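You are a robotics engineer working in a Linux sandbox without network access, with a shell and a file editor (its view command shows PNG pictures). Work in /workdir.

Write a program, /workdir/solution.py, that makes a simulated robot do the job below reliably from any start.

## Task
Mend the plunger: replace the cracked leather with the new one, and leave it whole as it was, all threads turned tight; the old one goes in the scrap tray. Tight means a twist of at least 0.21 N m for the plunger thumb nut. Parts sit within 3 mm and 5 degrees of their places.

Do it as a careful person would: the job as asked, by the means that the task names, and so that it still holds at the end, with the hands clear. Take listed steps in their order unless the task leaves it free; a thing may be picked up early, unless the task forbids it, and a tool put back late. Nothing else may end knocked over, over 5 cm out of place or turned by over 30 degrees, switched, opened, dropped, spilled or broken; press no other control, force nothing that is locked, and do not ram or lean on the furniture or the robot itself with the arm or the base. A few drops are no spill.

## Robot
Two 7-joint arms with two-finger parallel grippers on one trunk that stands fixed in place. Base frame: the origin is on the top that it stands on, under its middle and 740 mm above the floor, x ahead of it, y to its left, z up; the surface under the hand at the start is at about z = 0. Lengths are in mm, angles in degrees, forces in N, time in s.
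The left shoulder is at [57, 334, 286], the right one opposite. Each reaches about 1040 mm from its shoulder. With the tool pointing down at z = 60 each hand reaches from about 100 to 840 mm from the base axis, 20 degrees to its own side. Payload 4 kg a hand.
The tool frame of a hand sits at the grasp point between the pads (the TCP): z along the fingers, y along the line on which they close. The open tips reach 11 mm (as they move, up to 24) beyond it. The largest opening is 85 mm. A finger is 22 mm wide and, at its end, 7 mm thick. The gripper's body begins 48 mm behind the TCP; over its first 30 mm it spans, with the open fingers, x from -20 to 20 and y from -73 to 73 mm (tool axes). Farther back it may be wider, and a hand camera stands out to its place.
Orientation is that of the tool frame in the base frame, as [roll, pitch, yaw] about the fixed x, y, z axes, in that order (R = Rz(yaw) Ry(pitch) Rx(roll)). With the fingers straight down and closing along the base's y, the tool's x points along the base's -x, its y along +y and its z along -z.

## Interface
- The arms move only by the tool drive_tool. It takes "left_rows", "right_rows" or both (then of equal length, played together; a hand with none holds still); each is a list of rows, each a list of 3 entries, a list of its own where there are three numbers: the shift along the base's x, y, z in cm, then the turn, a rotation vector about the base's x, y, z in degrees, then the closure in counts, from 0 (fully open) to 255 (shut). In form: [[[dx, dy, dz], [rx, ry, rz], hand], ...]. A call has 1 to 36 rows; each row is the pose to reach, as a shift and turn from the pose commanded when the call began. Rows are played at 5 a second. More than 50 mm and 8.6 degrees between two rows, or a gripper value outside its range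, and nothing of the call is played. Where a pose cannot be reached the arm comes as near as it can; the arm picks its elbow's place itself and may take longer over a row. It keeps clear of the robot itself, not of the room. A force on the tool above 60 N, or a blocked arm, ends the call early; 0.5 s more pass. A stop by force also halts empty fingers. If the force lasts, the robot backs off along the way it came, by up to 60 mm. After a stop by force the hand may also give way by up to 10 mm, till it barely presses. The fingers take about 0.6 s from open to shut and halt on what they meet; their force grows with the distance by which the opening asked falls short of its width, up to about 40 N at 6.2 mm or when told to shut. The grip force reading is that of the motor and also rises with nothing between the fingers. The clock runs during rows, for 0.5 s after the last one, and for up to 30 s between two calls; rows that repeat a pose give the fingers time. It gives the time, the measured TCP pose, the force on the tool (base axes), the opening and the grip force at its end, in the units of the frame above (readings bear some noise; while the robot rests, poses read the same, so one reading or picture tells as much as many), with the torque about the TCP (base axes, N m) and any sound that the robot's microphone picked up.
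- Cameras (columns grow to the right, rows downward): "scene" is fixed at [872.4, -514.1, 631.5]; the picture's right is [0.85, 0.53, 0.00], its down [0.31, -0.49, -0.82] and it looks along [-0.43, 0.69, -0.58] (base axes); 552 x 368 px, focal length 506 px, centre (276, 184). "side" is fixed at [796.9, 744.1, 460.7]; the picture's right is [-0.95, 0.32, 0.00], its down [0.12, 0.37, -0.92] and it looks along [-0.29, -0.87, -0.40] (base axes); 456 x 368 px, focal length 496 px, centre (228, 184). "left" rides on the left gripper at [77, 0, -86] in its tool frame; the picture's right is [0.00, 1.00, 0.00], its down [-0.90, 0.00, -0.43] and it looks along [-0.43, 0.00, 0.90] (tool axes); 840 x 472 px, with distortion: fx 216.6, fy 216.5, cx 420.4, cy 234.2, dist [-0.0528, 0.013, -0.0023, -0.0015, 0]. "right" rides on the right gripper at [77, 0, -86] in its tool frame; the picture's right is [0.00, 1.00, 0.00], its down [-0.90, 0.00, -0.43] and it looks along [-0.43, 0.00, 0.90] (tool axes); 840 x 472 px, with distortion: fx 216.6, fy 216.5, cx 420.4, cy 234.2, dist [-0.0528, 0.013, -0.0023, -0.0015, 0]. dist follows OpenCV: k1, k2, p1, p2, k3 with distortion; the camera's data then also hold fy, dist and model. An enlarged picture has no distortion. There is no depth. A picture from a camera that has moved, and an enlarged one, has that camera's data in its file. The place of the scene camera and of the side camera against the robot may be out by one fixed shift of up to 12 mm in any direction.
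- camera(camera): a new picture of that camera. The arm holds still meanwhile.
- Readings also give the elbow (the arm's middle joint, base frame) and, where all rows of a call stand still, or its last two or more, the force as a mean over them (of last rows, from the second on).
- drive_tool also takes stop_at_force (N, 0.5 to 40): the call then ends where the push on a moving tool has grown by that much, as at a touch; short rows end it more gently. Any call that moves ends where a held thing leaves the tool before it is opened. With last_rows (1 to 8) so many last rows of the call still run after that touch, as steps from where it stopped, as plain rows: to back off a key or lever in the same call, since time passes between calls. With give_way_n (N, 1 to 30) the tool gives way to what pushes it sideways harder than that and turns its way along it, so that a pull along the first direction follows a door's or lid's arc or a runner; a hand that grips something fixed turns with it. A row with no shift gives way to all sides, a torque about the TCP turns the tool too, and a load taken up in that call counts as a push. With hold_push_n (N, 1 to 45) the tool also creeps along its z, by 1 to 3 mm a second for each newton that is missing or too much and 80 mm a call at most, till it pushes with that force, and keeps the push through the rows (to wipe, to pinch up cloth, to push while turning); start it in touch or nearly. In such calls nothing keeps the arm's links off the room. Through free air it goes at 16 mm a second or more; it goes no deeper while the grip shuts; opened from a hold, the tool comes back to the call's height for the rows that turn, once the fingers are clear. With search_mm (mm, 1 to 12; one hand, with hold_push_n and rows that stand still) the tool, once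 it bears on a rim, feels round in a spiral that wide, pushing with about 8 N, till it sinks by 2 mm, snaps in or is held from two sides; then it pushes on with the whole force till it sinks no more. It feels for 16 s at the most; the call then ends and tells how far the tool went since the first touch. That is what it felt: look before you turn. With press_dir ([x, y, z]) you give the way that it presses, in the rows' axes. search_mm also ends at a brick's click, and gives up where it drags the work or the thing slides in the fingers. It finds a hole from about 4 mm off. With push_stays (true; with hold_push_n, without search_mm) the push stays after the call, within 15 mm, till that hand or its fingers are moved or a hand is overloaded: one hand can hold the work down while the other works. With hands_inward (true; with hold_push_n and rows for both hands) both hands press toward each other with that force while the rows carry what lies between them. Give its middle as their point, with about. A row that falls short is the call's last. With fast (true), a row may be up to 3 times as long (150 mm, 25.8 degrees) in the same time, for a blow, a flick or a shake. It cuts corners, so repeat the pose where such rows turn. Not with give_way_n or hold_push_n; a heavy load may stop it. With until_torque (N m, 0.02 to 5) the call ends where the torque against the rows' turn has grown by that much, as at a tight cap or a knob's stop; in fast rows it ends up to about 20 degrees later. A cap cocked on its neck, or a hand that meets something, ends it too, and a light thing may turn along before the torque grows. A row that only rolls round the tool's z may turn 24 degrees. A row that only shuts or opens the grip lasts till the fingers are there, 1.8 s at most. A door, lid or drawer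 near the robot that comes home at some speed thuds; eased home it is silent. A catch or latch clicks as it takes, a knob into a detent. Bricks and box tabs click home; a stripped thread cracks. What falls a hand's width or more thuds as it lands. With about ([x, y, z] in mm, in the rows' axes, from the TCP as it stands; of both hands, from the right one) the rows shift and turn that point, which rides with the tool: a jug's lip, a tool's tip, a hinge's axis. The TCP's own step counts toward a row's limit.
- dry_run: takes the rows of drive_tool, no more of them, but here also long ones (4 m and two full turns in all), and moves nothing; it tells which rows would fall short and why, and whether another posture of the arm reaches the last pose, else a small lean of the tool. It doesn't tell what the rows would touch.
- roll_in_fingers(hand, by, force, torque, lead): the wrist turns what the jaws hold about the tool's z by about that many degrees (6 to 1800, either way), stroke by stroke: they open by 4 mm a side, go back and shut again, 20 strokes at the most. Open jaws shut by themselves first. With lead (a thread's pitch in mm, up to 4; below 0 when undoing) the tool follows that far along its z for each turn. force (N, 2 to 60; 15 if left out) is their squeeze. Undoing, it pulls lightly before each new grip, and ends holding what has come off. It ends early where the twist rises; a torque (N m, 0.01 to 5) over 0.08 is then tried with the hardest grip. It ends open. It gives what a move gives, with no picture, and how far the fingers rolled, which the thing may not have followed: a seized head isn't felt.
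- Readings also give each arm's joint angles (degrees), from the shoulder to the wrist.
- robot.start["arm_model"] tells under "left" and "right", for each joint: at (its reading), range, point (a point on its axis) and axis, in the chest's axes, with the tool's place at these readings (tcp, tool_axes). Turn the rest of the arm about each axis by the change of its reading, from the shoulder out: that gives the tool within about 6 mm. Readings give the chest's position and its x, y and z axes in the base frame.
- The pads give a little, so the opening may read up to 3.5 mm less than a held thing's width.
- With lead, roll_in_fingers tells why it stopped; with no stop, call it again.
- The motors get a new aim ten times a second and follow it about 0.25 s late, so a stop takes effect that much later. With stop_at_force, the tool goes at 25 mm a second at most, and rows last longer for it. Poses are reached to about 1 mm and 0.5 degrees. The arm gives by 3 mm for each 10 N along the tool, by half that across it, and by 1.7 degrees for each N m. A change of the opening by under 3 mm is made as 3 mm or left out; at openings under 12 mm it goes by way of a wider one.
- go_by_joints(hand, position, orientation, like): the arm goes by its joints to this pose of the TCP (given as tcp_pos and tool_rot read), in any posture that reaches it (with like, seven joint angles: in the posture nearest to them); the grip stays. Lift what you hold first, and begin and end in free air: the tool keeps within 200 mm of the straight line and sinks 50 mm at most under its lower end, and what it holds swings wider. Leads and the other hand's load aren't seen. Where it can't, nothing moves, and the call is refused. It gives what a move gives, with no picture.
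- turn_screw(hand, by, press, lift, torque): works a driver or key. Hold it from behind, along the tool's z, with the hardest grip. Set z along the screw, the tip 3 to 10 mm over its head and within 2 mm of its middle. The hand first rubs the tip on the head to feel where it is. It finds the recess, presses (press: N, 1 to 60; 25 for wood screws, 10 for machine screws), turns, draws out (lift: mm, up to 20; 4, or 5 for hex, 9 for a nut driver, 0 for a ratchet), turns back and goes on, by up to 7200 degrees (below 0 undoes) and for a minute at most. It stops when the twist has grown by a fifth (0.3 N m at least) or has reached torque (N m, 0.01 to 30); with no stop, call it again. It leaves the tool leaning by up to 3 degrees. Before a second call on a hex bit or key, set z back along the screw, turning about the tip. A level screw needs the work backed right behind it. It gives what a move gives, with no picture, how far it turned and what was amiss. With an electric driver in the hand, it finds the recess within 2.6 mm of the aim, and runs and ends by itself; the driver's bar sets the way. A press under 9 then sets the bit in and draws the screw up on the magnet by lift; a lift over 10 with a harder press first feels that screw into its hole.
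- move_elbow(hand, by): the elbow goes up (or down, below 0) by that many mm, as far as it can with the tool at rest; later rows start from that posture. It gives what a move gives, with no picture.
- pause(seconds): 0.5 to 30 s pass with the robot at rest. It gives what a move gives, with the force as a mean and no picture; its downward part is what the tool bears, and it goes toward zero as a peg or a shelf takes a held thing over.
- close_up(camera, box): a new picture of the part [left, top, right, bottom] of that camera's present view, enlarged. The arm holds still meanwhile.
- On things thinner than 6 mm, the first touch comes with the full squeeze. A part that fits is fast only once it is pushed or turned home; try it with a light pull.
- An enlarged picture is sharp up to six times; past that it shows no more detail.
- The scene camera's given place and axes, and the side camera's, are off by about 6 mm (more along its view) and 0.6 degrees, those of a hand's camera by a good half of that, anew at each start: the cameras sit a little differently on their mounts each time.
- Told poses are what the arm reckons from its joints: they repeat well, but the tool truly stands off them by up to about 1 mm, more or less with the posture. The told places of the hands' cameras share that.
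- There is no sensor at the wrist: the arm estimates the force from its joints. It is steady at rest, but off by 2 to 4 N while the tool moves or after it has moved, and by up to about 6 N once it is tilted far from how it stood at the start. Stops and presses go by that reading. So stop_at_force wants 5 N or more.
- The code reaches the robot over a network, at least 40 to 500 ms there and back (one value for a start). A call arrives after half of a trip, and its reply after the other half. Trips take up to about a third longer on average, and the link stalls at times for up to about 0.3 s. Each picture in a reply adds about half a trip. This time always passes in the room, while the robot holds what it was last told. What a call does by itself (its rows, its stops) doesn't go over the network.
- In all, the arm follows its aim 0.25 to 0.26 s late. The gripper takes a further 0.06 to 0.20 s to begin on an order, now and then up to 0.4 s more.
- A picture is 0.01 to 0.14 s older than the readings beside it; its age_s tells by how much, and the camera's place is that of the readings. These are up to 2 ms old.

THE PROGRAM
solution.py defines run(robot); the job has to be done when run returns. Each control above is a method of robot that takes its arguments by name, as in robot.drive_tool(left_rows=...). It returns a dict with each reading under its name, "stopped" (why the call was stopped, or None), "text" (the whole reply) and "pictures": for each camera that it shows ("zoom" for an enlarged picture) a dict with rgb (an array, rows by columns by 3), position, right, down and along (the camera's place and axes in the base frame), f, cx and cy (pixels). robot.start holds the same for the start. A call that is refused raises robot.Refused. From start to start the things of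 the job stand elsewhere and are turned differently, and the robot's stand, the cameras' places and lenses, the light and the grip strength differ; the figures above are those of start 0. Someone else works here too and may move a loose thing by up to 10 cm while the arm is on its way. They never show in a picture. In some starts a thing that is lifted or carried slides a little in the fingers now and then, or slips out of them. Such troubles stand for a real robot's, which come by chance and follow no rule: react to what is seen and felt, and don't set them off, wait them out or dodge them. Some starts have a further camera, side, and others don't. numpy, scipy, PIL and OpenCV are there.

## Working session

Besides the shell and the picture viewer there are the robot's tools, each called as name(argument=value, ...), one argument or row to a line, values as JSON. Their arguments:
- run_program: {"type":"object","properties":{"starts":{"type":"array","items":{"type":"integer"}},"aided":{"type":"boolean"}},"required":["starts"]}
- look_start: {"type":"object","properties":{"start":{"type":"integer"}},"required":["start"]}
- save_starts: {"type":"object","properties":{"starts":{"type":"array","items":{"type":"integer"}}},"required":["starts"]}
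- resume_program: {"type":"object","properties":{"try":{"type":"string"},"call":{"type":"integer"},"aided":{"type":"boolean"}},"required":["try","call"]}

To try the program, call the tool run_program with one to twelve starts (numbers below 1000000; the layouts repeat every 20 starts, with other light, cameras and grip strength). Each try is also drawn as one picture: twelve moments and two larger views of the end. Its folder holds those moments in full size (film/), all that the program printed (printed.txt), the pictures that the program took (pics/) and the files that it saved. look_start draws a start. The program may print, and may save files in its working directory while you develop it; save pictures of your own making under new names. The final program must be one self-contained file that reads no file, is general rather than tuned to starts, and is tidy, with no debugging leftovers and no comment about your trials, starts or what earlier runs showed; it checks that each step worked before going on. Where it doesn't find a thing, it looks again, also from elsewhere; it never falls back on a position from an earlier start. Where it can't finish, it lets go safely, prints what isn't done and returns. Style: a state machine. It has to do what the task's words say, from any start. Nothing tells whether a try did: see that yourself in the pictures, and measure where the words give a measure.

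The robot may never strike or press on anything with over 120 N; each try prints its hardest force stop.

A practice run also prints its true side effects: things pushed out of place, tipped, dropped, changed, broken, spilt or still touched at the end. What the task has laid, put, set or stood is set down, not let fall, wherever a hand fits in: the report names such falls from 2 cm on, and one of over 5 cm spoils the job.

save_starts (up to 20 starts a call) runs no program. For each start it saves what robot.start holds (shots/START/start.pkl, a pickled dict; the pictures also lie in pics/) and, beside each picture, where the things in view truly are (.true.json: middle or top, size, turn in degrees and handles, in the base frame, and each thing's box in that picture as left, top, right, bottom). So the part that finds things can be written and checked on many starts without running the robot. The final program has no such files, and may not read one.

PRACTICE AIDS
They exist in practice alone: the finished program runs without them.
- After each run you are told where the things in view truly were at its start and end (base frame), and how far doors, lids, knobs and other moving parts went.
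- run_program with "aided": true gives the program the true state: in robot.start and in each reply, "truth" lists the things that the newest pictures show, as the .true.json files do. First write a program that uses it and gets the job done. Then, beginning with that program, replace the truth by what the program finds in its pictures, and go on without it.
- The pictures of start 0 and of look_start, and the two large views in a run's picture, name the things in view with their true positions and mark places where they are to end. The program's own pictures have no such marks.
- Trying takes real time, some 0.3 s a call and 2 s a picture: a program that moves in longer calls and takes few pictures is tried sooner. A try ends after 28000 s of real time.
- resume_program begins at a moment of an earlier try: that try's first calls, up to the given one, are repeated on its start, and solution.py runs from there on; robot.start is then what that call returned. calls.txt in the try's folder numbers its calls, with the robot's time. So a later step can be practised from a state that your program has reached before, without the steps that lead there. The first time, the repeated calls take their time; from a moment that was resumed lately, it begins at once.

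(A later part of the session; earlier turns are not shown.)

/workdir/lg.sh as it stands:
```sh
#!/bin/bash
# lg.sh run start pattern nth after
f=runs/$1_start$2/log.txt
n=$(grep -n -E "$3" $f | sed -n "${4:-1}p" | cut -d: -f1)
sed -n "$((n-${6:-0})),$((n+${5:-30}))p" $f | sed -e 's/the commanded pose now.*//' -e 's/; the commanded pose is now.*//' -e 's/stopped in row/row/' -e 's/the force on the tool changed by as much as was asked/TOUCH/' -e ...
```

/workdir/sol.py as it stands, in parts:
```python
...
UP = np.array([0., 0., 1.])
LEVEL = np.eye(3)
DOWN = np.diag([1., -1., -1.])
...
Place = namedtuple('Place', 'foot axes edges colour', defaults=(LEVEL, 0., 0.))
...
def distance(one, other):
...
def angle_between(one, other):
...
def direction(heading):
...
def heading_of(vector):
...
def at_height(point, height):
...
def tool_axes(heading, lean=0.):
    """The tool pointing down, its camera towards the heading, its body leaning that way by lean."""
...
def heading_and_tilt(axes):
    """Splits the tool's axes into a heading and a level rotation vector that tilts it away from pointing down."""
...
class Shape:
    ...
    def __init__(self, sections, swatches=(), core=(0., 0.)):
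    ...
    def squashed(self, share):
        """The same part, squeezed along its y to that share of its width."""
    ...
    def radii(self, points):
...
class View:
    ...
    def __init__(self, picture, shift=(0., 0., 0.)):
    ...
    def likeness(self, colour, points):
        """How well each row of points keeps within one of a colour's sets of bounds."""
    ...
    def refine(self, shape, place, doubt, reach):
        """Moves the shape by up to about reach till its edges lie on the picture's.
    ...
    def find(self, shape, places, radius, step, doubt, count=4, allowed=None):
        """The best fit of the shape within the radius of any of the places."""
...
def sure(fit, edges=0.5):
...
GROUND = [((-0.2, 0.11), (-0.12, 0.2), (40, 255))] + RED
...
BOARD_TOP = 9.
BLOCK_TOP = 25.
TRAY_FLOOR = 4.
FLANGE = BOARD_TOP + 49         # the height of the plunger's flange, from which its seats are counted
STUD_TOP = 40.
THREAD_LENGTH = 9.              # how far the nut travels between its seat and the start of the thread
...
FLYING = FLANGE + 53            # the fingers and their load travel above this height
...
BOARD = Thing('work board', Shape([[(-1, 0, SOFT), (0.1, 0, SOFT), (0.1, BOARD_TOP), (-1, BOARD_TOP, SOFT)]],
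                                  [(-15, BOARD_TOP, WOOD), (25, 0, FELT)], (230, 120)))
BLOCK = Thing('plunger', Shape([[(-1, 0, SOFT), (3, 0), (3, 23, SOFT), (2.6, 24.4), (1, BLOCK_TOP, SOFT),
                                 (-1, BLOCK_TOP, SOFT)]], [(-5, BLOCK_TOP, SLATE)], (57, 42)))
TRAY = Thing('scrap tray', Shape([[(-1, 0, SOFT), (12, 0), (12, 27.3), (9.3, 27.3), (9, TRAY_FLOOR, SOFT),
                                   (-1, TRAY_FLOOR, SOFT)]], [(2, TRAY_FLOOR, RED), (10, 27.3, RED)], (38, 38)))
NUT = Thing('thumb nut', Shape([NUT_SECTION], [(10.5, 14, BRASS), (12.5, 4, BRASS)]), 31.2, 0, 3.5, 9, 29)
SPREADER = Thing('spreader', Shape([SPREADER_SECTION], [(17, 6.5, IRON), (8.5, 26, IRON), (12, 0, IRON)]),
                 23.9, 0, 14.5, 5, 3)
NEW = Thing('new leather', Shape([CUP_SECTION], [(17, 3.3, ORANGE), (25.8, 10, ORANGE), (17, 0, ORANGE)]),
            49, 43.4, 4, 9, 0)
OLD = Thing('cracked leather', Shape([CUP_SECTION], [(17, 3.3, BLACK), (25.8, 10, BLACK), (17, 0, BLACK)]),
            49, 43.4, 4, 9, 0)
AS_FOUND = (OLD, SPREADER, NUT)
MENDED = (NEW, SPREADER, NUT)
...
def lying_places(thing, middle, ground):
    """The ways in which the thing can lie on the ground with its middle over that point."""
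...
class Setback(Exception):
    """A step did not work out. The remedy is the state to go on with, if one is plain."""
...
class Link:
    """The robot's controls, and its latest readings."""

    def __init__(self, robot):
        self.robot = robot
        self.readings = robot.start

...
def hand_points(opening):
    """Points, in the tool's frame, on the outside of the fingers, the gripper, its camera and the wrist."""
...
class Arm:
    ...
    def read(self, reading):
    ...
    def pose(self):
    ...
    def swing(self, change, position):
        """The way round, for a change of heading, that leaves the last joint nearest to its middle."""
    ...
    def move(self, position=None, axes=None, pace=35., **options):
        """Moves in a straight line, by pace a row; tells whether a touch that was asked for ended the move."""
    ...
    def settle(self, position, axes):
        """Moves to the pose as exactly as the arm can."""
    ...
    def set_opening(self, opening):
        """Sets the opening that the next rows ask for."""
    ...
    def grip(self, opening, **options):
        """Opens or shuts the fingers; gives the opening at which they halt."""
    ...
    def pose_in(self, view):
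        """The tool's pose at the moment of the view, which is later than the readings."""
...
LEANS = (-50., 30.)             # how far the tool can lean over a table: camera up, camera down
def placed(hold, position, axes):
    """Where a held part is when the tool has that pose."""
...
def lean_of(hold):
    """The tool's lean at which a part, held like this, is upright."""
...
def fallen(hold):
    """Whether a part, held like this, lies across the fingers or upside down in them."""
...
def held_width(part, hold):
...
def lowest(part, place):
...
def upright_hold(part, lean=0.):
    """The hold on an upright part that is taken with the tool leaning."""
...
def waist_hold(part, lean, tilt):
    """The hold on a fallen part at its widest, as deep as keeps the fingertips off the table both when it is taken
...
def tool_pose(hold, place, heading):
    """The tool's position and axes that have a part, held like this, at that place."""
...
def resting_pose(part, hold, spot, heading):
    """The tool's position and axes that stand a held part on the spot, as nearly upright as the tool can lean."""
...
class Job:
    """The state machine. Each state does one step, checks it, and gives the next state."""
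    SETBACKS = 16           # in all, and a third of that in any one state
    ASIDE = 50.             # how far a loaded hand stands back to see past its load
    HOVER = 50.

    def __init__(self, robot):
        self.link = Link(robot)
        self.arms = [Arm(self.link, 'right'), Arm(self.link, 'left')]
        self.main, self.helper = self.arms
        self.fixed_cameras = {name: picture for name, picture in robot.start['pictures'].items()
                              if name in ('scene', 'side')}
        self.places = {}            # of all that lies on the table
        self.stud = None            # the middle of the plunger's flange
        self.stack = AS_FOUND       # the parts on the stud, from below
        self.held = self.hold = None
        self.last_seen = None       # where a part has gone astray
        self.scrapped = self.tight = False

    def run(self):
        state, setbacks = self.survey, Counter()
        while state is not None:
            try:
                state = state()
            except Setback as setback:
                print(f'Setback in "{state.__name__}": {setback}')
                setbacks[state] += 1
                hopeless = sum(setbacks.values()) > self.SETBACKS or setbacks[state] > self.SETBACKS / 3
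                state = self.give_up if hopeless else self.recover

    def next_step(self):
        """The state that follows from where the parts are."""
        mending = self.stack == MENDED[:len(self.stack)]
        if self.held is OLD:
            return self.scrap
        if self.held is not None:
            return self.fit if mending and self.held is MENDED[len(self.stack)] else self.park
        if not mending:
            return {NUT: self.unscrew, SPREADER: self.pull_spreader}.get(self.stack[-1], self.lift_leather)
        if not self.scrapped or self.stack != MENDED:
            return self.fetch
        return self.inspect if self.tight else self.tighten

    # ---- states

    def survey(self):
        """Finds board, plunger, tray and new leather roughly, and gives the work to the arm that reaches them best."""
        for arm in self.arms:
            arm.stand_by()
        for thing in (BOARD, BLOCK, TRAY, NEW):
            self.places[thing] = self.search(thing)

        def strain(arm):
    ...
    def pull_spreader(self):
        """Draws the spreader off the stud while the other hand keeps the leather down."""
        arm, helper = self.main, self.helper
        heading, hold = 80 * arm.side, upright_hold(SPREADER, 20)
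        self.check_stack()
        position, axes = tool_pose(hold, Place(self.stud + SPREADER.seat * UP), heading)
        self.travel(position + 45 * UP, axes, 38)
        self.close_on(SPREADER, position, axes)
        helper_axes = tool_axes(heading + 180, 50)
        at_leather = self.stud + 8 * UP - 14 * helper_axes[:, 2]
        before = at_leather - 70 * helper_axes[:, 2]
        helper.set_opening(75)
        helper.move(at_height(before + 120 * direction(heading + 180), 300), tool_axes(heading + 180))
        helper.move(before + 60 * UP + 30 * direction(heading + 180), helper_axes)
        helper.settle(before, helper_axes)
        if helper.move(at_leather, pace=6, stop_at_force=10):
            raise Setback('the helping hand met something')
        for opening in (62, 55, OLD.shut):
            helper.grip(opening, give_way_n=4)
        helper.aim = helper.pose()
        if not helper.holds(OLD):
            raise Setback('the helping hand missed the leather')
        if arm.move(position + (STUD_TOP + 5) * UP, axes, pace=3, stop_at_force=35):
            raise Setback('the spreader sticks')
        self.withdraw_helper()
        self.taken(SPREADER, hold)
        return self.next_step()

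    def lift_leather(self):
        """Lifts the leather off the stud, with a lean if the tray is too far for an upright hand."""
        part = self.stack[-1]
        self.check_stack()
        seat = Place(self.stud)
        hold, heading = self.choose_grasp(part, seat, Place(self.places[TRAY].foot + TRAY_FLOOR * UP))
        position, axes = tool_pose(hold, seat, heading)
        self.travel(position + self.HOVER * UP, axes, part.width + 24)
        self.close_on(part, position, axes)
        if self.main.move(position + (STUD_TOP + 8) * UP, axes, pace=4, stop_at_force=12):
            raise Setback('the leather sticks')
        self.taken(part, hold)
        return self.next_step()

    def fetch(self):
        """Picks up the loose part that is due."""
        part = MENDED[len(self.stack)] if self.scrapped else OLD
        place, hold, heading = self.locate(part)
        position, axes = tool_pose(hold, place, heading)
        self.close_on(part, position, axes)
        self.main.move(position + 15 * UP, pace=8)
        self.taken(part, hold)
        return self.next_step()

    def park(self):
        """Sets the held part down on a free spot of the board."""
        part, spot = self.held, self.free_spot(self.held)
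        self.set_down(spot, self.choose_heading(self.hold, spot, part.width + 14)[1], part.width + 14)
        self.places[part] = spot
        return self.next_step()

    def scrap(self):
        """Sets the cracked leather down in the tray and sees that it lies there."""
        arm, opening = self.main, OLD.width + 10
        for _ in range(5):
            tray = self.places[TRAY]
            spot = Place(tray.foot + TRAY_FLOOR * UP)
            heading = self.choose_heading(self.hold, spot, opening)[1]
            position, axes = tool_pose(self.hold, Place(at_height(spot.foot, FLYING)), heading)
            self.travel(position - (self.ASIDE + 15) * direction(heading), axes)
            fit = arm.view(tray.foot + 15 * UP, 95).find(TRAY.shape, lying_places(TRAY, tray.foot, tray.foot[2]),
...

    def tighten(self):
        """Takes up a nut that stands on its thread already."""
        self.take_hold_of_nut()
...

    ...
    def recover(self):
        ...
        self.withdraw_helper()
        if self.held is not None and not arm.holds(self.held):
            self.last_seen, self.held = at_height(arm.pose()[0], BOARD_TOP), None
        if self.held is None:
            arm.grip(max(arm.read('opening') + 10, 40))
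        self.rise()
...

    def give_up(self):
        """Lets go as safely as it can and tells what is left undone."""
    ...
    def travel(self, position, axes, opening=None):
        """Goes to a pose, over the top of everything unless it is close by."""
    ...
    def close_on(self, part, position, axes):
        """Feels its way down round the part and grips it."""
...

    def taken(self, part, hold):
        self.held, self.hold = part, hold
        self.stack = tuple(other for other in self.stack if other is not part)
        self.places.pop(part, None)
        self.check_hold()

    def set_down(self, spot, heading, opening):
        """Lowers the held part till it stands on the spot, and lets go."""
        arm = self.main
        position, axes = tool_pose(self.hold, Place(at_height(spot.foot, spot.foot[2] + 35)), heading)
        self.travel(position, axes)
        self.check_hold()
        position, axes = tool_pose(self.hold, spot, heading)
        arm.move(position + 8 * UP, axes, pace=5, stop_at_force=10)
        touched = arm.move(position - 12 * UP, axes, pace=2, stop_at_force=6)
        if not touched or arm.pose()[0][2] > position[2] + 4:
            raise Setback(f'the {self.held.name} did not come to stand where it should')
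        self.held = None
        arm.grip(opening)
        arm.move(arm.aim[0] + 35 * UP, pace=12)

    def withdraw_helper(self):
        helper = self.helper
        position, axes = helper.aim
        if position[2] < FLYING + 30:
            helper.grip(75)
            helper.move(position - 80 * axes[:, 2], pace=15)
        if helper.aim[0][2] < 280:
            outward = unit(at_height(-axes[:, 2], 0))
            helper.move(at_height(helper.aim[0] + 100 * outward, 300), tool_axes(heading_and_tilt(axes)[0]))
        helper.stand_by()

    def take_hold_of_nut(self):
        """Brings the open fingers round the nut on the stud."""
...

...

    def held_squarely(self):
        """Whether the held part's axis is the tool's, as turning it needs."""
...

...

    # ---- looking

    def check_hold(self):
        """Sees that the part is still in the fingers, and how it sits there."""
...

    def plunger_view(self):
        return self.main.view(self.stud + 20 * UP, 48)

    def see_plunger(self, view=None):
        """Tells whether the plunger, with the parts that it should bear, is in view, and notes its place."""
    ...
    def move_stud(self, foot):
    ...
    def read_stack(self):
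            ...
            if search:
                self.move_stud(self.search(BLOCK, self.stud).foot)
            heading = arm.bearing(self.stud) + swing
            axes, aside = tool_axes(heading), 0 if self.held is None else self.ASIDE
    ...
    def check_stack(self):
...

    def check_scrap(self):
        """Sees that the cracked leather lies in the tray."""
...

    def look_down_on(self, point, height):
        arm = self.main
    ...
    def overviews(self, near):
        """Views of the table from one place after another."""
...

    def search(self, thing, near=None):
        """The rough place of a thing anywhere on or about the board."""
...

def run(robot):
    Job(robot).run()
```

```bash
cd /workdir && for s in 61 66 69; do W=230 ./lg.sh 019 $s "STATE screw_down" 1 5 5; echo; done; W=200 ./lg.sh 019 69 "STATE fit .*spreader$" 1 16
```

```text
 767.4   hold [-0.2,-0.5,27.4] [-0,-0,-1] e0.58
 768.8     #375 driv l [553.6,37.7,130.7] [180,0,-31] F [-0.8,-2.3,0] Tz -0.12 o 31.5 g 40.7 j [8,53,-47,71,38,70,-25]  
 768.8   v376 find thumb nut [-0.1,-0.7,27.4] axis [0,-0,-1] e0.61 c1.00 err [-0.2,0.4,-0.7] 0
 768.8   hold [-0,-0.8,27.3] [0,-0,-1] e0.60
 771.7     #377 driv l [553.5,37.1,122.7] [180,0,-31] F [-2,-0.4,0.2] Tz 0.08 o 31.5 g 40.6 j [8,53,-47,72,39,69,-25] row 9 (left hand): TOUCH; 
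 771.7 STATE screw_down call 377 ['new leather','spreader','thumb nut'] None
 835.4     #378 roll l [553,36.9,117.8] [179,-0,139] F [-1.8,-3.1,-0.7] Tz -0.04 o 47.2 g 0.0 j [8,55,-50,72,43,71,161]  ['fingers rolled: 910.0','strokes: 6']
 835.4   v379 find thumb nut [554.2,37.6,91.6] axis [-0,-0,1] e0.59 c0.77 err [1.2,-0.4,-1.4] 0
 836.9     #380 driv l [553.5,38,118.2] [-180,0,139] F [-1.5,-0.5,-0.7] Tz -0.07 o 47.2 g 0.0 j [6,55,-51,72,42,70,162]  
 896.6     #381 roll l [553.1,37.2,114.6] [179,-0,139] F [-1.8,0.1,-0.1] Tz 0.12 o 47.2 g 0.1 j [8,55,-48,72,41,70,162]  ['fingers rolled: 720.0','strokes: 5']
 896.6   v382 find thumb nut [554.1,37.9,88.8] axis [-0,0,1] e0.58 c0.78 err [1.1,-0.1,-1.2] 0

 664.2     #317 driv r [506.7,-2.9,129.2] [-180,-0,36] F [0.5,0.6,-0.9] Tz -0.02 o 31.3 g 39.0 j [10,53,-52,77,42,69,-29]  
 665.1     #318 driv r [507.6,-3.5,129] [180,0,36] F [0.6,1.1,-1.9] Tz -0.05 o 31.3 g 38.9 j [10,53,-52,76,42,70,-29]  
 665.1   v319 find thumb nut [-0.4,-0.4,26.5] axis [0,0,-1] e0.58 c1.00 err [0.1,0.5,-0.5] 0
 665.1   hold [-0.4,-0.3,26.5] [0,0,-1] e0.58
 667.4     #320 driv r [507.7,-3.7,122.8] [180,0,36] F [1.4,-0.2,1] Tz -0.05 o 30.9 g 37.2 j [10,53,-52,77,42,69,-29] row 7 (right hand): TOUCH; 
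 667.4 STATE screw_down call 320 ['new leather','spreader','thumb nut'] None
 730.9     #321 roll r [506.6,-4.2,120.3] [-180,0,-154] F [2.4,1.3,1] Tz -0.09 o 45.6 g 0.0 j [55,46,36,80,-28,62,-168]  ['fingers rolled: 910.0','strokes: 6']
 730.9   v322 find thumb nut [506.4,-3,93.1] axis [0,0,1] e0.63 c0.98 err [-0.6,1,0.1] 0
 732.0     #323 driv r [506.6,-4.2,120.3] [-180,0,-154] F [2.4,1.2,1] Tz -0.08 o 45.6 g 0.1 j [55,46,36,80,-28,62,-168]  
 733.0     #324 driv r [506.9,-4.3,119.3] [180,-0,-154] F [1.3,0.8,0.4] Tz -0.07 o 45.6 g 0.2 j [55,46,36,79,-28,63,-168]  
 734.0     #325 driv r [507.2,-3.6,119.5] [180,-0,-154] F [1.4,1.3,-0.6] Tz -0.01 o 45.6 g 0.1 j [55,46,36,79,-28,63,-168]  

 626.7   see True [535,31.2,58] ['2:0.71/0.94']
 628.7     #273 driv r [535.5,32,130.1] [180,0,37] F [0.3,1.6,-0.9] Tz 0.09 o 31.2 g 35.0 j [19,54,-41,65,34,71,-20]  
 628.7   v274 find thumb nut [-1.2,0.2,27.1] axis [0,-0,-1] e0.56 c1.00 err [-1.3,-0.9,-1] 0
 628.7   hold [-1.3,0.2,27.3] [0,-0,-1] e0.54
 631.3     #275 driv r [535.1,32.2,123] [-180,0,37] F [0.8,1.6,2] Tz 0.32 o 31.2 g 34.9 j [19,54,-40,66,34,70,-21] row 8 (right hand): TOUCH; 
 631.3 STATE screw_down call 275 ['new leather','spreader','thumb nut'] None
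 694.8     #276 roll r [535.6,31.8,119.6] [180,1,-143] F [-1.2,-0.9,-0.2] Tz 0.09 o 47.1 g 0.0 j [51,50,30,69,-25,66,-163]  ['fingers rolled: 900.0','strokes: 6']
 694.8   v277 find thumb nut [535.4,31,91.9] axis [0,-0,1] e0.63 c1.00 err [-0.6,-1,-1.1] 0
 696.1     #278 driv r [534.3,31.6,118.7] [-180,0,-143] F [-1.3,-0.5,-0.2] Tz 0.13 o 47.1 g 0.1 j [52,50,30,68,-25,67,-164]  
 697.2     #279 driv r [534.4,31.5,118.7] [-180,0,-143] F [-1.2,-0.5,-0.2] Tz 0.14 o 47.1 g 0.0 j [52,50,30,68,-25,67,-164]  
 698.2     #280 driv r [535.5,30.8,118.7] [-180,0,-143] F [-1.9,0.3,-0.5] Tz 0.17 o 47.1 g 0.1 j [51,50,30,68,-25,67,-164]  

 593.1 STATE fit call 245 ['new leather'] spreader
 593.1   v246 find spreader [-0,0.2,38.2] axis [-0,-0,-1] e0.74 c0.86 err [-0.9,-0.3,-0.5] 0
 593.1   hold [-0,0.1,38.2] [-0,-0,-1] e0.73
 595.6     #247 driv r [630,-79.2,148.8] [-180,-0,24] F [0.9,1,-1] Tz 0.06 o 22.4 g 34.9 j [8,55,-39,56,32,76,-17]  
 597.9     #248 driv r [495.3,0.7,149.5] [-180,0,37] F [0.8,0.8,-1.5] Tz 0.1 o 22.4 g 35.5 j [14,47,-44,77,34,68,-24]  
 597.9   see True [534.9,30.8,58] ['1:0.85/1.00']
 599.8     #250 driv r [534.8,30.2,140.7] [-180,0,37] F [1.2,1.7,0] Tz 0.23 o 22.4 g 35.1 j [18,53,-42,65,34,73,-21]  
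 600.9     #251 driv r [534.8,30.6,141.3] [-180,0,37] F [1.4,1.6,-0.3] Tz 0.16 o 22.4 g 34.8 j [18,53,-42,65,34,73,-21]  
 600.9   v252 find spreader [-0.3,0.4,38.1] axis [0,-0.01,-1] e0.72 c0.89 err [-1.3,-0.8,0.2] 0
 600.9   hold [-0.3,0.3,38] [-0,-0,-1] e0.73
 605.2     #253 driv r [535.3,31.8,99.2] [180,-0,38] F [-0.1,-0.7,6.7] Tz 0.18 o 22.4 g 35.0 j [18,56,-40,67,36,68,-22]  
 607.1     #254 driv r [535.2,31.8,99.2] [180,0,38] F [0.7,0.4,0.6] Tz 0.23 o 37.6 g 0.0 j [18,56,-40,67,36,68,-22]  
 608.3     #255 driv r [535.4,31.4,131.7] [180,-0,38] F [0.1,-0.6,-1.2] Tz 0.01 o 37.6 g 0.1 j [19,54,-41,65,34,71,-20]  
 609.4     #256 driv r [535.1,30.7,136.4] [180,0,37] F [-0.4,-0.6,-0.9] Tz -0.16 o 37.6 g 0.1 j [19,53,-41,65,34,72,-20]  
 609.4   stack ['new leather','spreader'] [535,31.1,58] ['2:0.84/0.99','1:0.63/0.49','0:0.27/0.39'] shift [-3.4,-1.9,5.2]
 609.4 STATE fetch call 257 ['new leather','spreader'] None
 611.5     #258 driv r [456.5,-57,133] [-180,0,35] F [-1.2,1.6,-1.7] Tz 0.03 o 55.5 g 0.1 j [7,41,-44,93,32,58,-27]  
```

```bash
cd /workdir && cat > ed2.py <<'EOF'
s=open('sol.py').read()
def rep(a,b,n=1):
    global s
    assert s.count(a)==n,(s.count(a),a)
    s=s.replace(a,b)
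def between(a,b,new):
    global s
    i=s.index(a); j=s.index(b,i); s=s[:i]+new+s[j:]

between('''    SETBACKS = 16''','''    def __init__(self, robot):
        self.link = Link(robot)''','''    VISITS = 15             # how often a state is entered at the most
    ASIDE = 50.             # how far a loaded hand stands back to see past its load
    HOVER = 55.

''')
rep('''        self.held = self.hold = None
''','''        self.held = None
        self.grasp = self.hold = None       # the held part's hold when it was gripped, and now
''')
between('''    def run(self):
        state, setbacks''','''    # ---- states''','''    def run(self):
        state, visits = self.survey, Counter()
        while state is not None:
            visits[state] += 1
            try:
                state = state() if visits[state] <= self.VISITS else self.give_up()
            except Setback as setback:
                print(f'Setback in "{state.__name__}": {setback}')
                state = setback.remedy or self.recover

    def next_step(self):
        """The state that follows from where the parts are."""
        if self.held is not None:
            if self.held is not self.due() or not self.held_well():
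                return self.park
            return self.scrap if self.held is OLD else self.fit
        if self.astray() or self.due():
            return self.fetch
        if self.stack != MENDED:
            return {NUT: self.unscrew, SPREADER: self.pull_spreader, OLD: self.lift_leather}[self.stack[-1]]
        return self.inspect if self.tight else self.tighten

    def due(self):
        """The part that goes to its last place next; none while the cracked leather is on the stud."""
        if OLD in self.stack:
            return None
        return next((part for part in MENDED if part not in self.stack), None) if self.scrapped else OLD

    def astray(self):
        """A part whose place is not known."""
        return next((part for part in (*AS_FOUND, NEW) if part not in (self.held, *self.stack, *self.places)), None)

''')
between('''        helper.set_opening(75)
''','''        helper.settle(before''','''        helper.set_opening(75)
        helper.move(before + 60 * UP + 30 * direction(heading + 180), helper_axes)
''')
between('''    def lift_leather(self):''','''    def tighten(self):''','''    def lift_leather(self):
        """Lifts the cracked leather off the stud, with a lean if the tray is too far for an upright hand."""
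        self.check_stack()
        seat = Place(self.stud)
        hold, heading = self.choose_grasp(OLD, seat, self.places[TRAY].foot + TRAY_FLOOR * UP)
        position, axes = tool_pose(hold, seat, heading)
        self.travel(position + self.HOVER * UP, axes, OLD.width + 24)
        self.close_on(OLD, position, axes)
        if self.main.move(position + (STUD_TOP + 8) * UP, axes, pace=4, stop_at_force=12):
            raise Setback('the leather sticks')
        self.taken(OLD, hold)
        return self.next_step()

    def fetch(self):
        """Finds a part that has gone astray, or else the one that is due, and picks it up unless it lies well."""
        part = self.astray() or self.due()
        place, hold, heading = self.locate(part)
        support = self.support(part.shape.middle(place))
        if part is OLD and support is TRAY:
            self.scrapped = True
        elif part is self.due() or support is not BOARD or fallen(hold):
            position, axes = tool_pose(hold, place, heading)
            self.close_on(part, position, axes)
            hold = self.see_hold(part, hold, lifted=False)
            self.main.move(position + 15 * UP, pace=8)
            self.taken(part, hold)
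        return self.next_step()

    def park(self):
        """Sets the held part down on a free spot of the board; a fallen one is turned up as far as it can be."""
        self.set_down(*self.free_spot(), held_width(self.held, self.hold) + 14)
        return self.next_step()

    def scrap(self):
        """Sets the cracked leather down in the tray and sees that it lies there."""
        self.set_down(*self.locate_tray(self.hold), OLD.width + 10)
        self.check_scrap()
        return self.next_step()

    def fit(self):
        """Puts the held part on the stud: leather and spreader down to their seats, the nut onto its thread."""
        arm, part = self.main, self.held
        pose_at = partial(tool_pose, self.hold, Place(self.stud + part.seat * UP))
        heading = self.choose_heading(pose_at, part.width + 12)[1]
        position, axes = tool_pose(self.hold, Place(at_height(self.stud, FLYING)), heading)
        self.travel(position - self.ASIDE * direction(heading), axes)
        self.check_hold()
        if not self.see_plunger():
            raise Setback('the plunger does not look as it should')
        for _ in range(3):
            hold = self.hold
            arm.settle(*tool_pose(hold, Place(self.stud + (STUD_TOP + 5) * UP), heading))
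            self.check_hold()
            if distance(self.hold.foot, hold.foot) < 0.6:
                break
        if not self.held_well():
            raise Setback(f'the {part.name} sits askew in the fingers', self.park)
        seat = self.stud + (part.seat + (THREAD_LENGTH + 0.5) * (part is NUT)) * UP
        position, axes = tool_pose(self.hold, Place(seat), heading)
        for force in (6,) if part is NUT else (8, 14):
            arm.move(position - 4 * UP, axes, pace=1.5 if part is NUT else 3, stop_at_force=force)
            short = arm.pose()[0][2] - position[2]
            if short < 1.5:
                break
        if short > (1.8 if part is NUT else 5):
            raise Setback(f'the {part.name} stopped {short:.0f} mm above its seat', self.park)
        if part is not NUT:
            arm.grip(part.width + 14)
        if part is NEW and not self.lies_flat(part):
            arm.grip(part.shut)
            raise Setback(f'the {part.name} does not lie flat on the flange', self.park)
        self.stack, self.held = self.stack + (part,), None
        if part is NUT:
            return self.screw_down
        self.check_stack()
        return self.next_step()

''')
rep('''        if self.held is not None and not arm.holds(self.held):
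            self.last_seen, self.held = at_height(arm.pose()[0], BOARD_TOP), None
        if self.held is None:
''','''        if not self.astray():
            self.last_seen = arm.pose()[0]
        if self.held is None or not arm.holds(self.held):
            self.held = None
''')
between('''    def taken(self, part, hold):''','''    def take_hold_of_nut''','''    def taken(self, part, hold):
        self.held, self.grasp, self.hold = part, hold, hold
        self.stack = tuple(other for other in self.stack if other is not part)
        self.places.pop(part, None)
        self.check_hold()

    def set_down(self, spot, heading, opening):
        """Lowers the held part till it stands on the spot, and lets go."""
        arm, part = self.main, self.held
        self.travel(*resting_pose(part, self.hold, spot + 35 * UP, heading))
        self.check_hold()
        position, axes = resting_pose(part, self.hold, spot, heading)
        touched = (arm.move(position + 8 * UP, axes, pace=5, stop_at_force=10)
                   or arm.move(position - 12 * UP, axes, pace=2, stop_at_force=6))
        if not touched or arm.pose()[0][2] > position[2] + 5:
            raise Setback(f'the {part.name} did not come to stand where it should')
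        self.held, self.places[part] = None, Place(spot)
        arm.grip(opening)
        arm.move(arm.aim[0] + 35 * UP, pace=12)

    def withdraw_helper(self):
        helper = self.helper
        position, axes = helper.aim
        if position[2] < FLYING + 10:
            helper.grip(75)
            helper.move(position - 80 * axes[:, 2], pace=15)
            helper.move(helper.aim[0] + 60 * UP)
        if distance(helper.aim[0], helper.home) > 10:
            helper.move(helper.home, tool_axes(helper.bearing(helper.home)))

''')
between('''    def held_squarely(self):''','''    # ---- looking''','''    def held_well(self):
        """Whether the held part can be put in its place as it is held; for the nut, its axis must be the tool's."""
        if self.held is NUT:
            return abs(self.hold.foot[0]) < 2 and abs(lean_of(self.hold)) < 3
        return not fallen(self.hold)

    # ---- planning

    def support(self, point):
        """The thing that lies under the point, if it is not the bare table."""
        for thing in (TRAY, BLOCK, BOARD):
            place = self.places[thing]
            if thing.shape.radii((point - place.foot) @ place.axes) < thing.shape.rim:
                return thing
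        return None

    def ground(self, point):
        """The height of what lies under the point."""
        thing = self.support(point)
        return 0. if thing is None else self.places[thing].foot[2] + (TRAY_FLOOR if thing is TRAY else thing.shape.height)

    def clearance(self, points, besides=None):
        """How far the points keep from the things on the table, and from the leaflet along the board's near edge."""
        board = self.places[BOARD]
        across = (points - board.foot) @ board.axes[:, 1] * np.sign(board.foot @ board.axes[:, 1])
        gaps = [np.maximum(across + BOARD.shape.core[1] + 25 + 0.35 * points[:, 2], points[:, 2] - 280)]
        for thing, place in self.places.items():
            if thing is TRAY:
                wall = np.abs(TRAY.shape.radii((points - place.foot) @ place.axes) - TRAY.shape.rim + 1.5) - 1.5
                gaps.append(np.maximum(wall, TRAY.shape.gap(place, points)))
            elif thing is BLOCK:
                set_screw = 13 * place.axes[:, 0]
                gaps += [BLOCK.shape.gap(place, points + shift) for shift in (set_screw, -set_screw)]
            elif thing is not BOARD and thing is not besides:
                gaps.append(thing.shape.gap(place, points))
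        return np.min(gaps, 0)

    def choose_heading(self, pose_at, opening, besides=None, headings=None):
        """The cost and heading of the best among the poses that pose_at gives for headings."""
        arm, hand = self.main, hand_points(opening)
        middle = pose_at(0)[0]
        bearing, present = arm.bearing(middle), heading_and_tilt(arm.aim[1])[0]
        options = []
        for heading in np.round(bearing, -1) + np.arange(-110, 111, 10) if headings is None else headings:
            position, axes = pose_at(heading)
            points = position + hand @ axes.T
            gap = self.clearance(points, besides).min()
            if distance(middle[:2], self.stud[:2]) > 20:
                beside = np.linalg.norm(points[:, :2] - self.stud[:2], axis=1) - NEW.shape.radius
                gap = min(gap, np.maximum(beside, points[:, 2] - FLANGE - STUD_TOP - 3).min())
            stretch = max(arm.stretch(at_height(position, height), axes) for height in (position[2], FLYING + 35))
            cost = (np.interp(gap, [-100, 0, 15], [800, 15, 0]) + 80 * abs(axes[2, 1])
                    + np.interp(abs((heading - bearing + 180) % 360 - 180), [0, 110, 150, 180], [0, 3.3, 10, 50])
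                    + 0.02 * abs(arm.swing(heading - present, position))
                    + np.interp(stretch - arm.REACH, [-500, -420, -60, 0, 200], [100, 0, 0, 4, 1000]))
            options.append((cost, heading))
        return min(options)

    def choose_grasp(self, part, place, goal=None):
        """The hold and heading with which to take the part, so that it can also be stood on the goal."""
        tilt, towards = angle_between(place.axes[:, 2], UP), heading_of(place.axes[:, 2])
        if tilt < 40:
            grasps = [(upright_hold(part, lean), None, 0.6 * abs(lean)) for lean in (0, -15, -25, 15)]
        else:
            ways = [(180, None)] if tilt > 170 else [(tilt, [towards]), (-tilt, [towards + 180])]
            holds = [(waist_hold(part, lean, way), headings) for way, headings in ways for lean in (30, 15, 0, -25, -50)]
            grasps = [(hold, headings, 0.3 * abs(lean_of(hold) - np.clip(lean_of(hold), *LEANS)))
                      for hold, headings in holds]
        options = []
        for hold, headings, drawback in grasps:
            cost, heading = self.choose_heading(partial(tool_pose, hold, place), held_width(part, hold) + 24, part,
                                                headings)
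            if goal is not None:
                cost += self.choose_heading(partial(resting_pose, part, hold, goal), part.width + 10, part)[0]
            options.append((cost + drawback, hold, heading))
        return min(options, key=lambda option: option[0])[1:]

    def free_spot(self):
        """A spot on the board, not far from the hand, with room all round for the held part and the hand; and the
        hand's heading there."""
        arm, part, board = self.main, self.held, self.places[BOARD]
        half = BOARD.shape.core - part.shape.radius - 20
        grid = np.stack(np.meshgrid(*(np.linspace(-size, size, int(size / 10)) for size in half), [BOARD_TOP]), -1)
        spots = board.foot + grid.reshape(-1, 3) @ board.axes.T
        room = self.clearance(spots) - part.shape.radius
        stretch = np.linalg.norm(spots + (FLYING + 26 + arm.WRIST) * UP - arm.shoulder, axis=1)
        drawbacks = (np.maximum(45 - room, 0) + np.maximum(stretch - arm.REACH + 15, 0)
                     + 0.08 * np.linalg.norm((spots - arm.aim[0])[:, :2], axis=1))
        best = np.inf, None, None
        for index in np.argsort(drawbacks):
            if drawbacks[index] < best[0]:
                cost, heading = self.choose_heading(partial(resting_pose, part, self.hold, spots[index]),
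                                                    held_width(part, self.hold) + 14)
                best = min(best, (cost + drawbacks[index], index, heading))
        return spots[best[1]], best[2]

''')
between('''    def check_hold(self):''','''    def plunger_view(self):''','''    def see_hold(self, part, hold, lifted):
        """How the part sits in the fingers. While it stands its height is known; once lifted it can only slide down."""
        arm = self.main
        view = arm.view(part.shape.middle(placed(hold, *arm.pose())), part.shape.radius + 14)
        position, axes = arm.pose_in(view)
        expected = placed(hold, position, axes)
        shape = part.shape
        if part in (OLD, NEW):
            shape = shape.squashed(min(1, (arm.read('opening') + 0.7) / (2 * shape.radius)))
        if lifted:
            doubt, shifts = (0.4, 0.4, 5), np.outer([3, 0, -3, -6, -9, -12], UP)
        else:
            doubt, shifts = (3, 3, 0.4), np.outer([-4, 0, 4], axes[:, 0])
        fit = max((view.refine(shape, Place(expected.foot + shift, expected.axes), (*doubt, 6, 6, 0), 2.5)
                   for shift in shifts), key=merit)
        if angle_between(fit.axes[:, 2], expected.axes[:, 2]) < 2:
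            fit = view.refine(shape, Place(fit.foot, expected.axes), (*doubt, 0, 0, 0), 1)
        if fit.edges < 0.3:
            raise Setback(f'the {part.name} cannot be made out in the fingers')
        return Place((fit.foot - position) @ axes, axes.T @ fit.axes, fit.edges)

    def check_hold(self):
        """Sees that the part is still in the fingers, and how it sits there."""
        if not self.main.holds(self.held):
            raise Setback(f'the {self.held.name} has slipped out of the fingers')
        self.hold = self.see_hold(self.held, self.grasp, lifted=True)

    def lies_flat(self, leather):
        """Whether the leather has gone over the boss and lies on the flange."""
        view = self.main.view(self.stud + 8 * UP, leather.shape.radius + 14)
        fit = view.find(leather.shape, [Place(self.stud + UP)], 8, 1, (3, 3, 3, 6, 6, 0))
        return angle_between(fit.axes[:, 2], UP) < 3 and distance(fit.foot, self.stud) < 3

''')
rep('''                self.move_stud(self.search(BLOCK, self.stud).foot)
''','''                self.places[BLOCK] = self.search(BLOCK, self.stud)
                self.move_stud(self.places[BLOCK].foot)
''')
between('''    def check_scrap(self):''','''    def look_down_on(''','''    def locate_tray(self, hold):
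        """Looks into the tray till it is seen where it was believed to be; gives the middle of its floor, and the
        heading at which a leather with that hold goes in."""
        arm = self.main
        for _ in range(5):
            tray = self.places[TRAY]
            heading = self.choose_heading(partial(resting_pose, OLD, hold, tray.foot + TRAY_FLOOR * UP),
                                          OLD.width + 10, OLD)[1]
            position, axes = resting_pose(OLD, hold, at_height(tray.foot, FLYING), heading)
            self.travel(position - (self.ASIDE + 15) * direction(heading), axes)
            places = lying_places(TRAY, tray.foot, BOARD_TOP) + lying_places(TRAY, tray.foot, 0)
            fit = arm.view(tray.foot + 15 * UP, 95).find(TRAY.shape, places, 30, 3, (10, 10, 0.5, 0, 0, 8), count=6)
            self.places[TRAY] = fit if sure(fit) else self.search(TRAY, tray.foot)
            if sure(fit) and distance(fit.foot[:2], tray.foot[:2]) < 2:
                return fit.foot + TRAY_FLOOR * UP, heading
        raise Setback('the tray does not keep still')

    def check_scrap(self):
        """Sees that the cracked leather lies in the tray."""
        hold = self.choose_grasp(OLD, Place(self.places[TRAY].foot + TRAY_FLOOR * UP))[0]
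        floor = self.locate_tray(hold)[0]
        fit = self.main.view(floor + 8 * UP, 65).find(OLD.shape, lying_places(OLD, floor, floor[2]), 28, 1.5,
                                                      (9, 9, 4, 10, 10, 10))
        self.scrapped = sure(fit, 0.35)
        if not self.scrapped:
            raise Setback('the cracked leather is not in the tray')
        self.places[OLD] = fit

    def see_loose(self, part, believed):
        """The place of a loose part that lies, any way up, near where it is believed to be."""
        middle = part.shape.middle(believed)
        view = self.main.view(middle, part.shape.radius + 28)
        ground = self.ground(middle)
        places = [believed] + lying_places(part, middle, ground if ground > BOARD_TOP + 1 else BOARD_TOP / 2)
        fit = view.find(part.shape, places, 28, 1.5, (9, 9, 5, 10, 10, 10), count=8)
        flat = [axes for axes in (LEVEL, DOWN) if angle_between(fit.axes[:, 2], axes[:, 2]) < 4]
        fit, turning = (fit._replace(axes=flat[0]), 0) if flat else (fit, 3)
        sunk, sight = self.ground(part.shape.middle(fit)) - lowest(part, fit), fit.foot - view.eye
        if abs(sunk) > 5.5:
            return view.refine(part.shape, fit, (3, 3, 3, turning, turning, turning), 1)
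        standing = Place(fit.foot + sight * sunk / sight[2], fit.axes)
        return view.refine(part.shape, standing, (3, 3, 0.3, turning, turning, turning), 1)

    def locate(self, part):
        """Hovers over a loose part till two looks agree; gives its place and the hold and heading to take it with."""
        believed, mistaken = self.places.get(part), []
        for _ in range(8):
            if believed is None:
                believed = self.search(part, self.last_seen, mistaken)
            hold, heading = self.choose_grasp(part, believed)
            position, axes = tool_pose(hold, believed, heading)
            self.travel(position - self.HOVER * axes[:, 2], axes, held_width(part, hold) + 24)
            fit = self.see_loose(part, believed)
            if not sure(fit, 0.42 if part is NUT else 0.5):
                if self.places.pop(part, None):
                    self.last_seen = believed.foot
                else:
                    mistaken.append(believed.foot)
                believed = None
                continue
            self.places[part] = fit
            if (believed.edges and distance(part.shape.middle(fit), part.shape.middle(believed)) < 1.5
                    and angle_between(fit.axes[:, 2], believed.axes[:, 2]) < 4):
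                return fit, hold, heading
            believed = fit
        raise Setback(f'the {part.name} cannot be made out')

''')
between('''    def search(self, thing, near=None):''','''def run(robot):''','''    def could_lie(self, part, view, mistaken, points):
        """Whether a loose part could lie at the points: near the board, not on the leaflet, clear of the others."""
        board = self.places[BOARD]
        taken = [place.foot for thing, place in self.places.items() if thing not in (BOARD, TRAY, part)]
        good = BOARD.shape.radii((points - board.foot) @ board.axes) < 150
        for spot in taken + list(mistaken):
            good &= np.linalg.norm((points - spot)[:, :2], axis=1) > 24
        ring = np.array([(part.shape.radius + 14) * direction(heading) for heading in range(0, 360, 45)])
        return good & (view.likeness(GROUND, points[:, None] + ring - part.shape.height / 2 * UP) > 0.55)

    def search(self, thing, near=None, mistaken=()):
        """The rough place of a thing anywhere on or about the board. A part that was last seen near some point may
        have fallen over or onto the plunger's block."""
        shape, board = thing.shape, self.places.get(BOARD)
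        for view in self.overviews(near):
            if thing is BOARD:
                fit = view.find(shape, lying_places(thing, [550, 0], 0), 400, 12, (30, 30, 0, 0, 0, 5))
            elif shape.core.any():
                fit = view.find(shape, lying_places(thing, board.foot, BOARD_TOP), 400, 5, (10, 10, 0, 0, 0, 8),
                                allowed=lambda points: BOARD.shape.radii((points - board.foot) @ board.axes) < 150)
            else:
                areas = [(lying_places(thing, board.foot, BOARD_TOP)[:1 if near is None else None], 400)]
                if near is not None:
                    areas.append((lying_places(thing, self.stud, BOARD_TOP + BLOCK_TOP), 75))
                fit = max((view.find(shape, places, radius, 2.5, (10, 10, 3, 8, 8, 8), count=6,
                                     allowed=partial(self.could_lie, thing, view, mistaken))
                           for places, radius in areas), key=merit)
                fit = fit._replace(foot=at_height(shape.middle(fit), lowest(thing, fit)), axes=LEVEL)
            if sure(fit):
                return fit._replace(edges=0.)
        raise Setback(f'the {thing.name} is nowhere to be seen')


''')
open('sol.py','w').write(s)
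EOF
python3 ed2.py && python3 -c "import sol" && awk 'length>120 {print FILENAME": "FNR": "length}' sol.py; python3 -m pyflakes sol.py 2>/dev/null
```

```text
sol.py: 1071: 122
sol.py: 1117: 121
```

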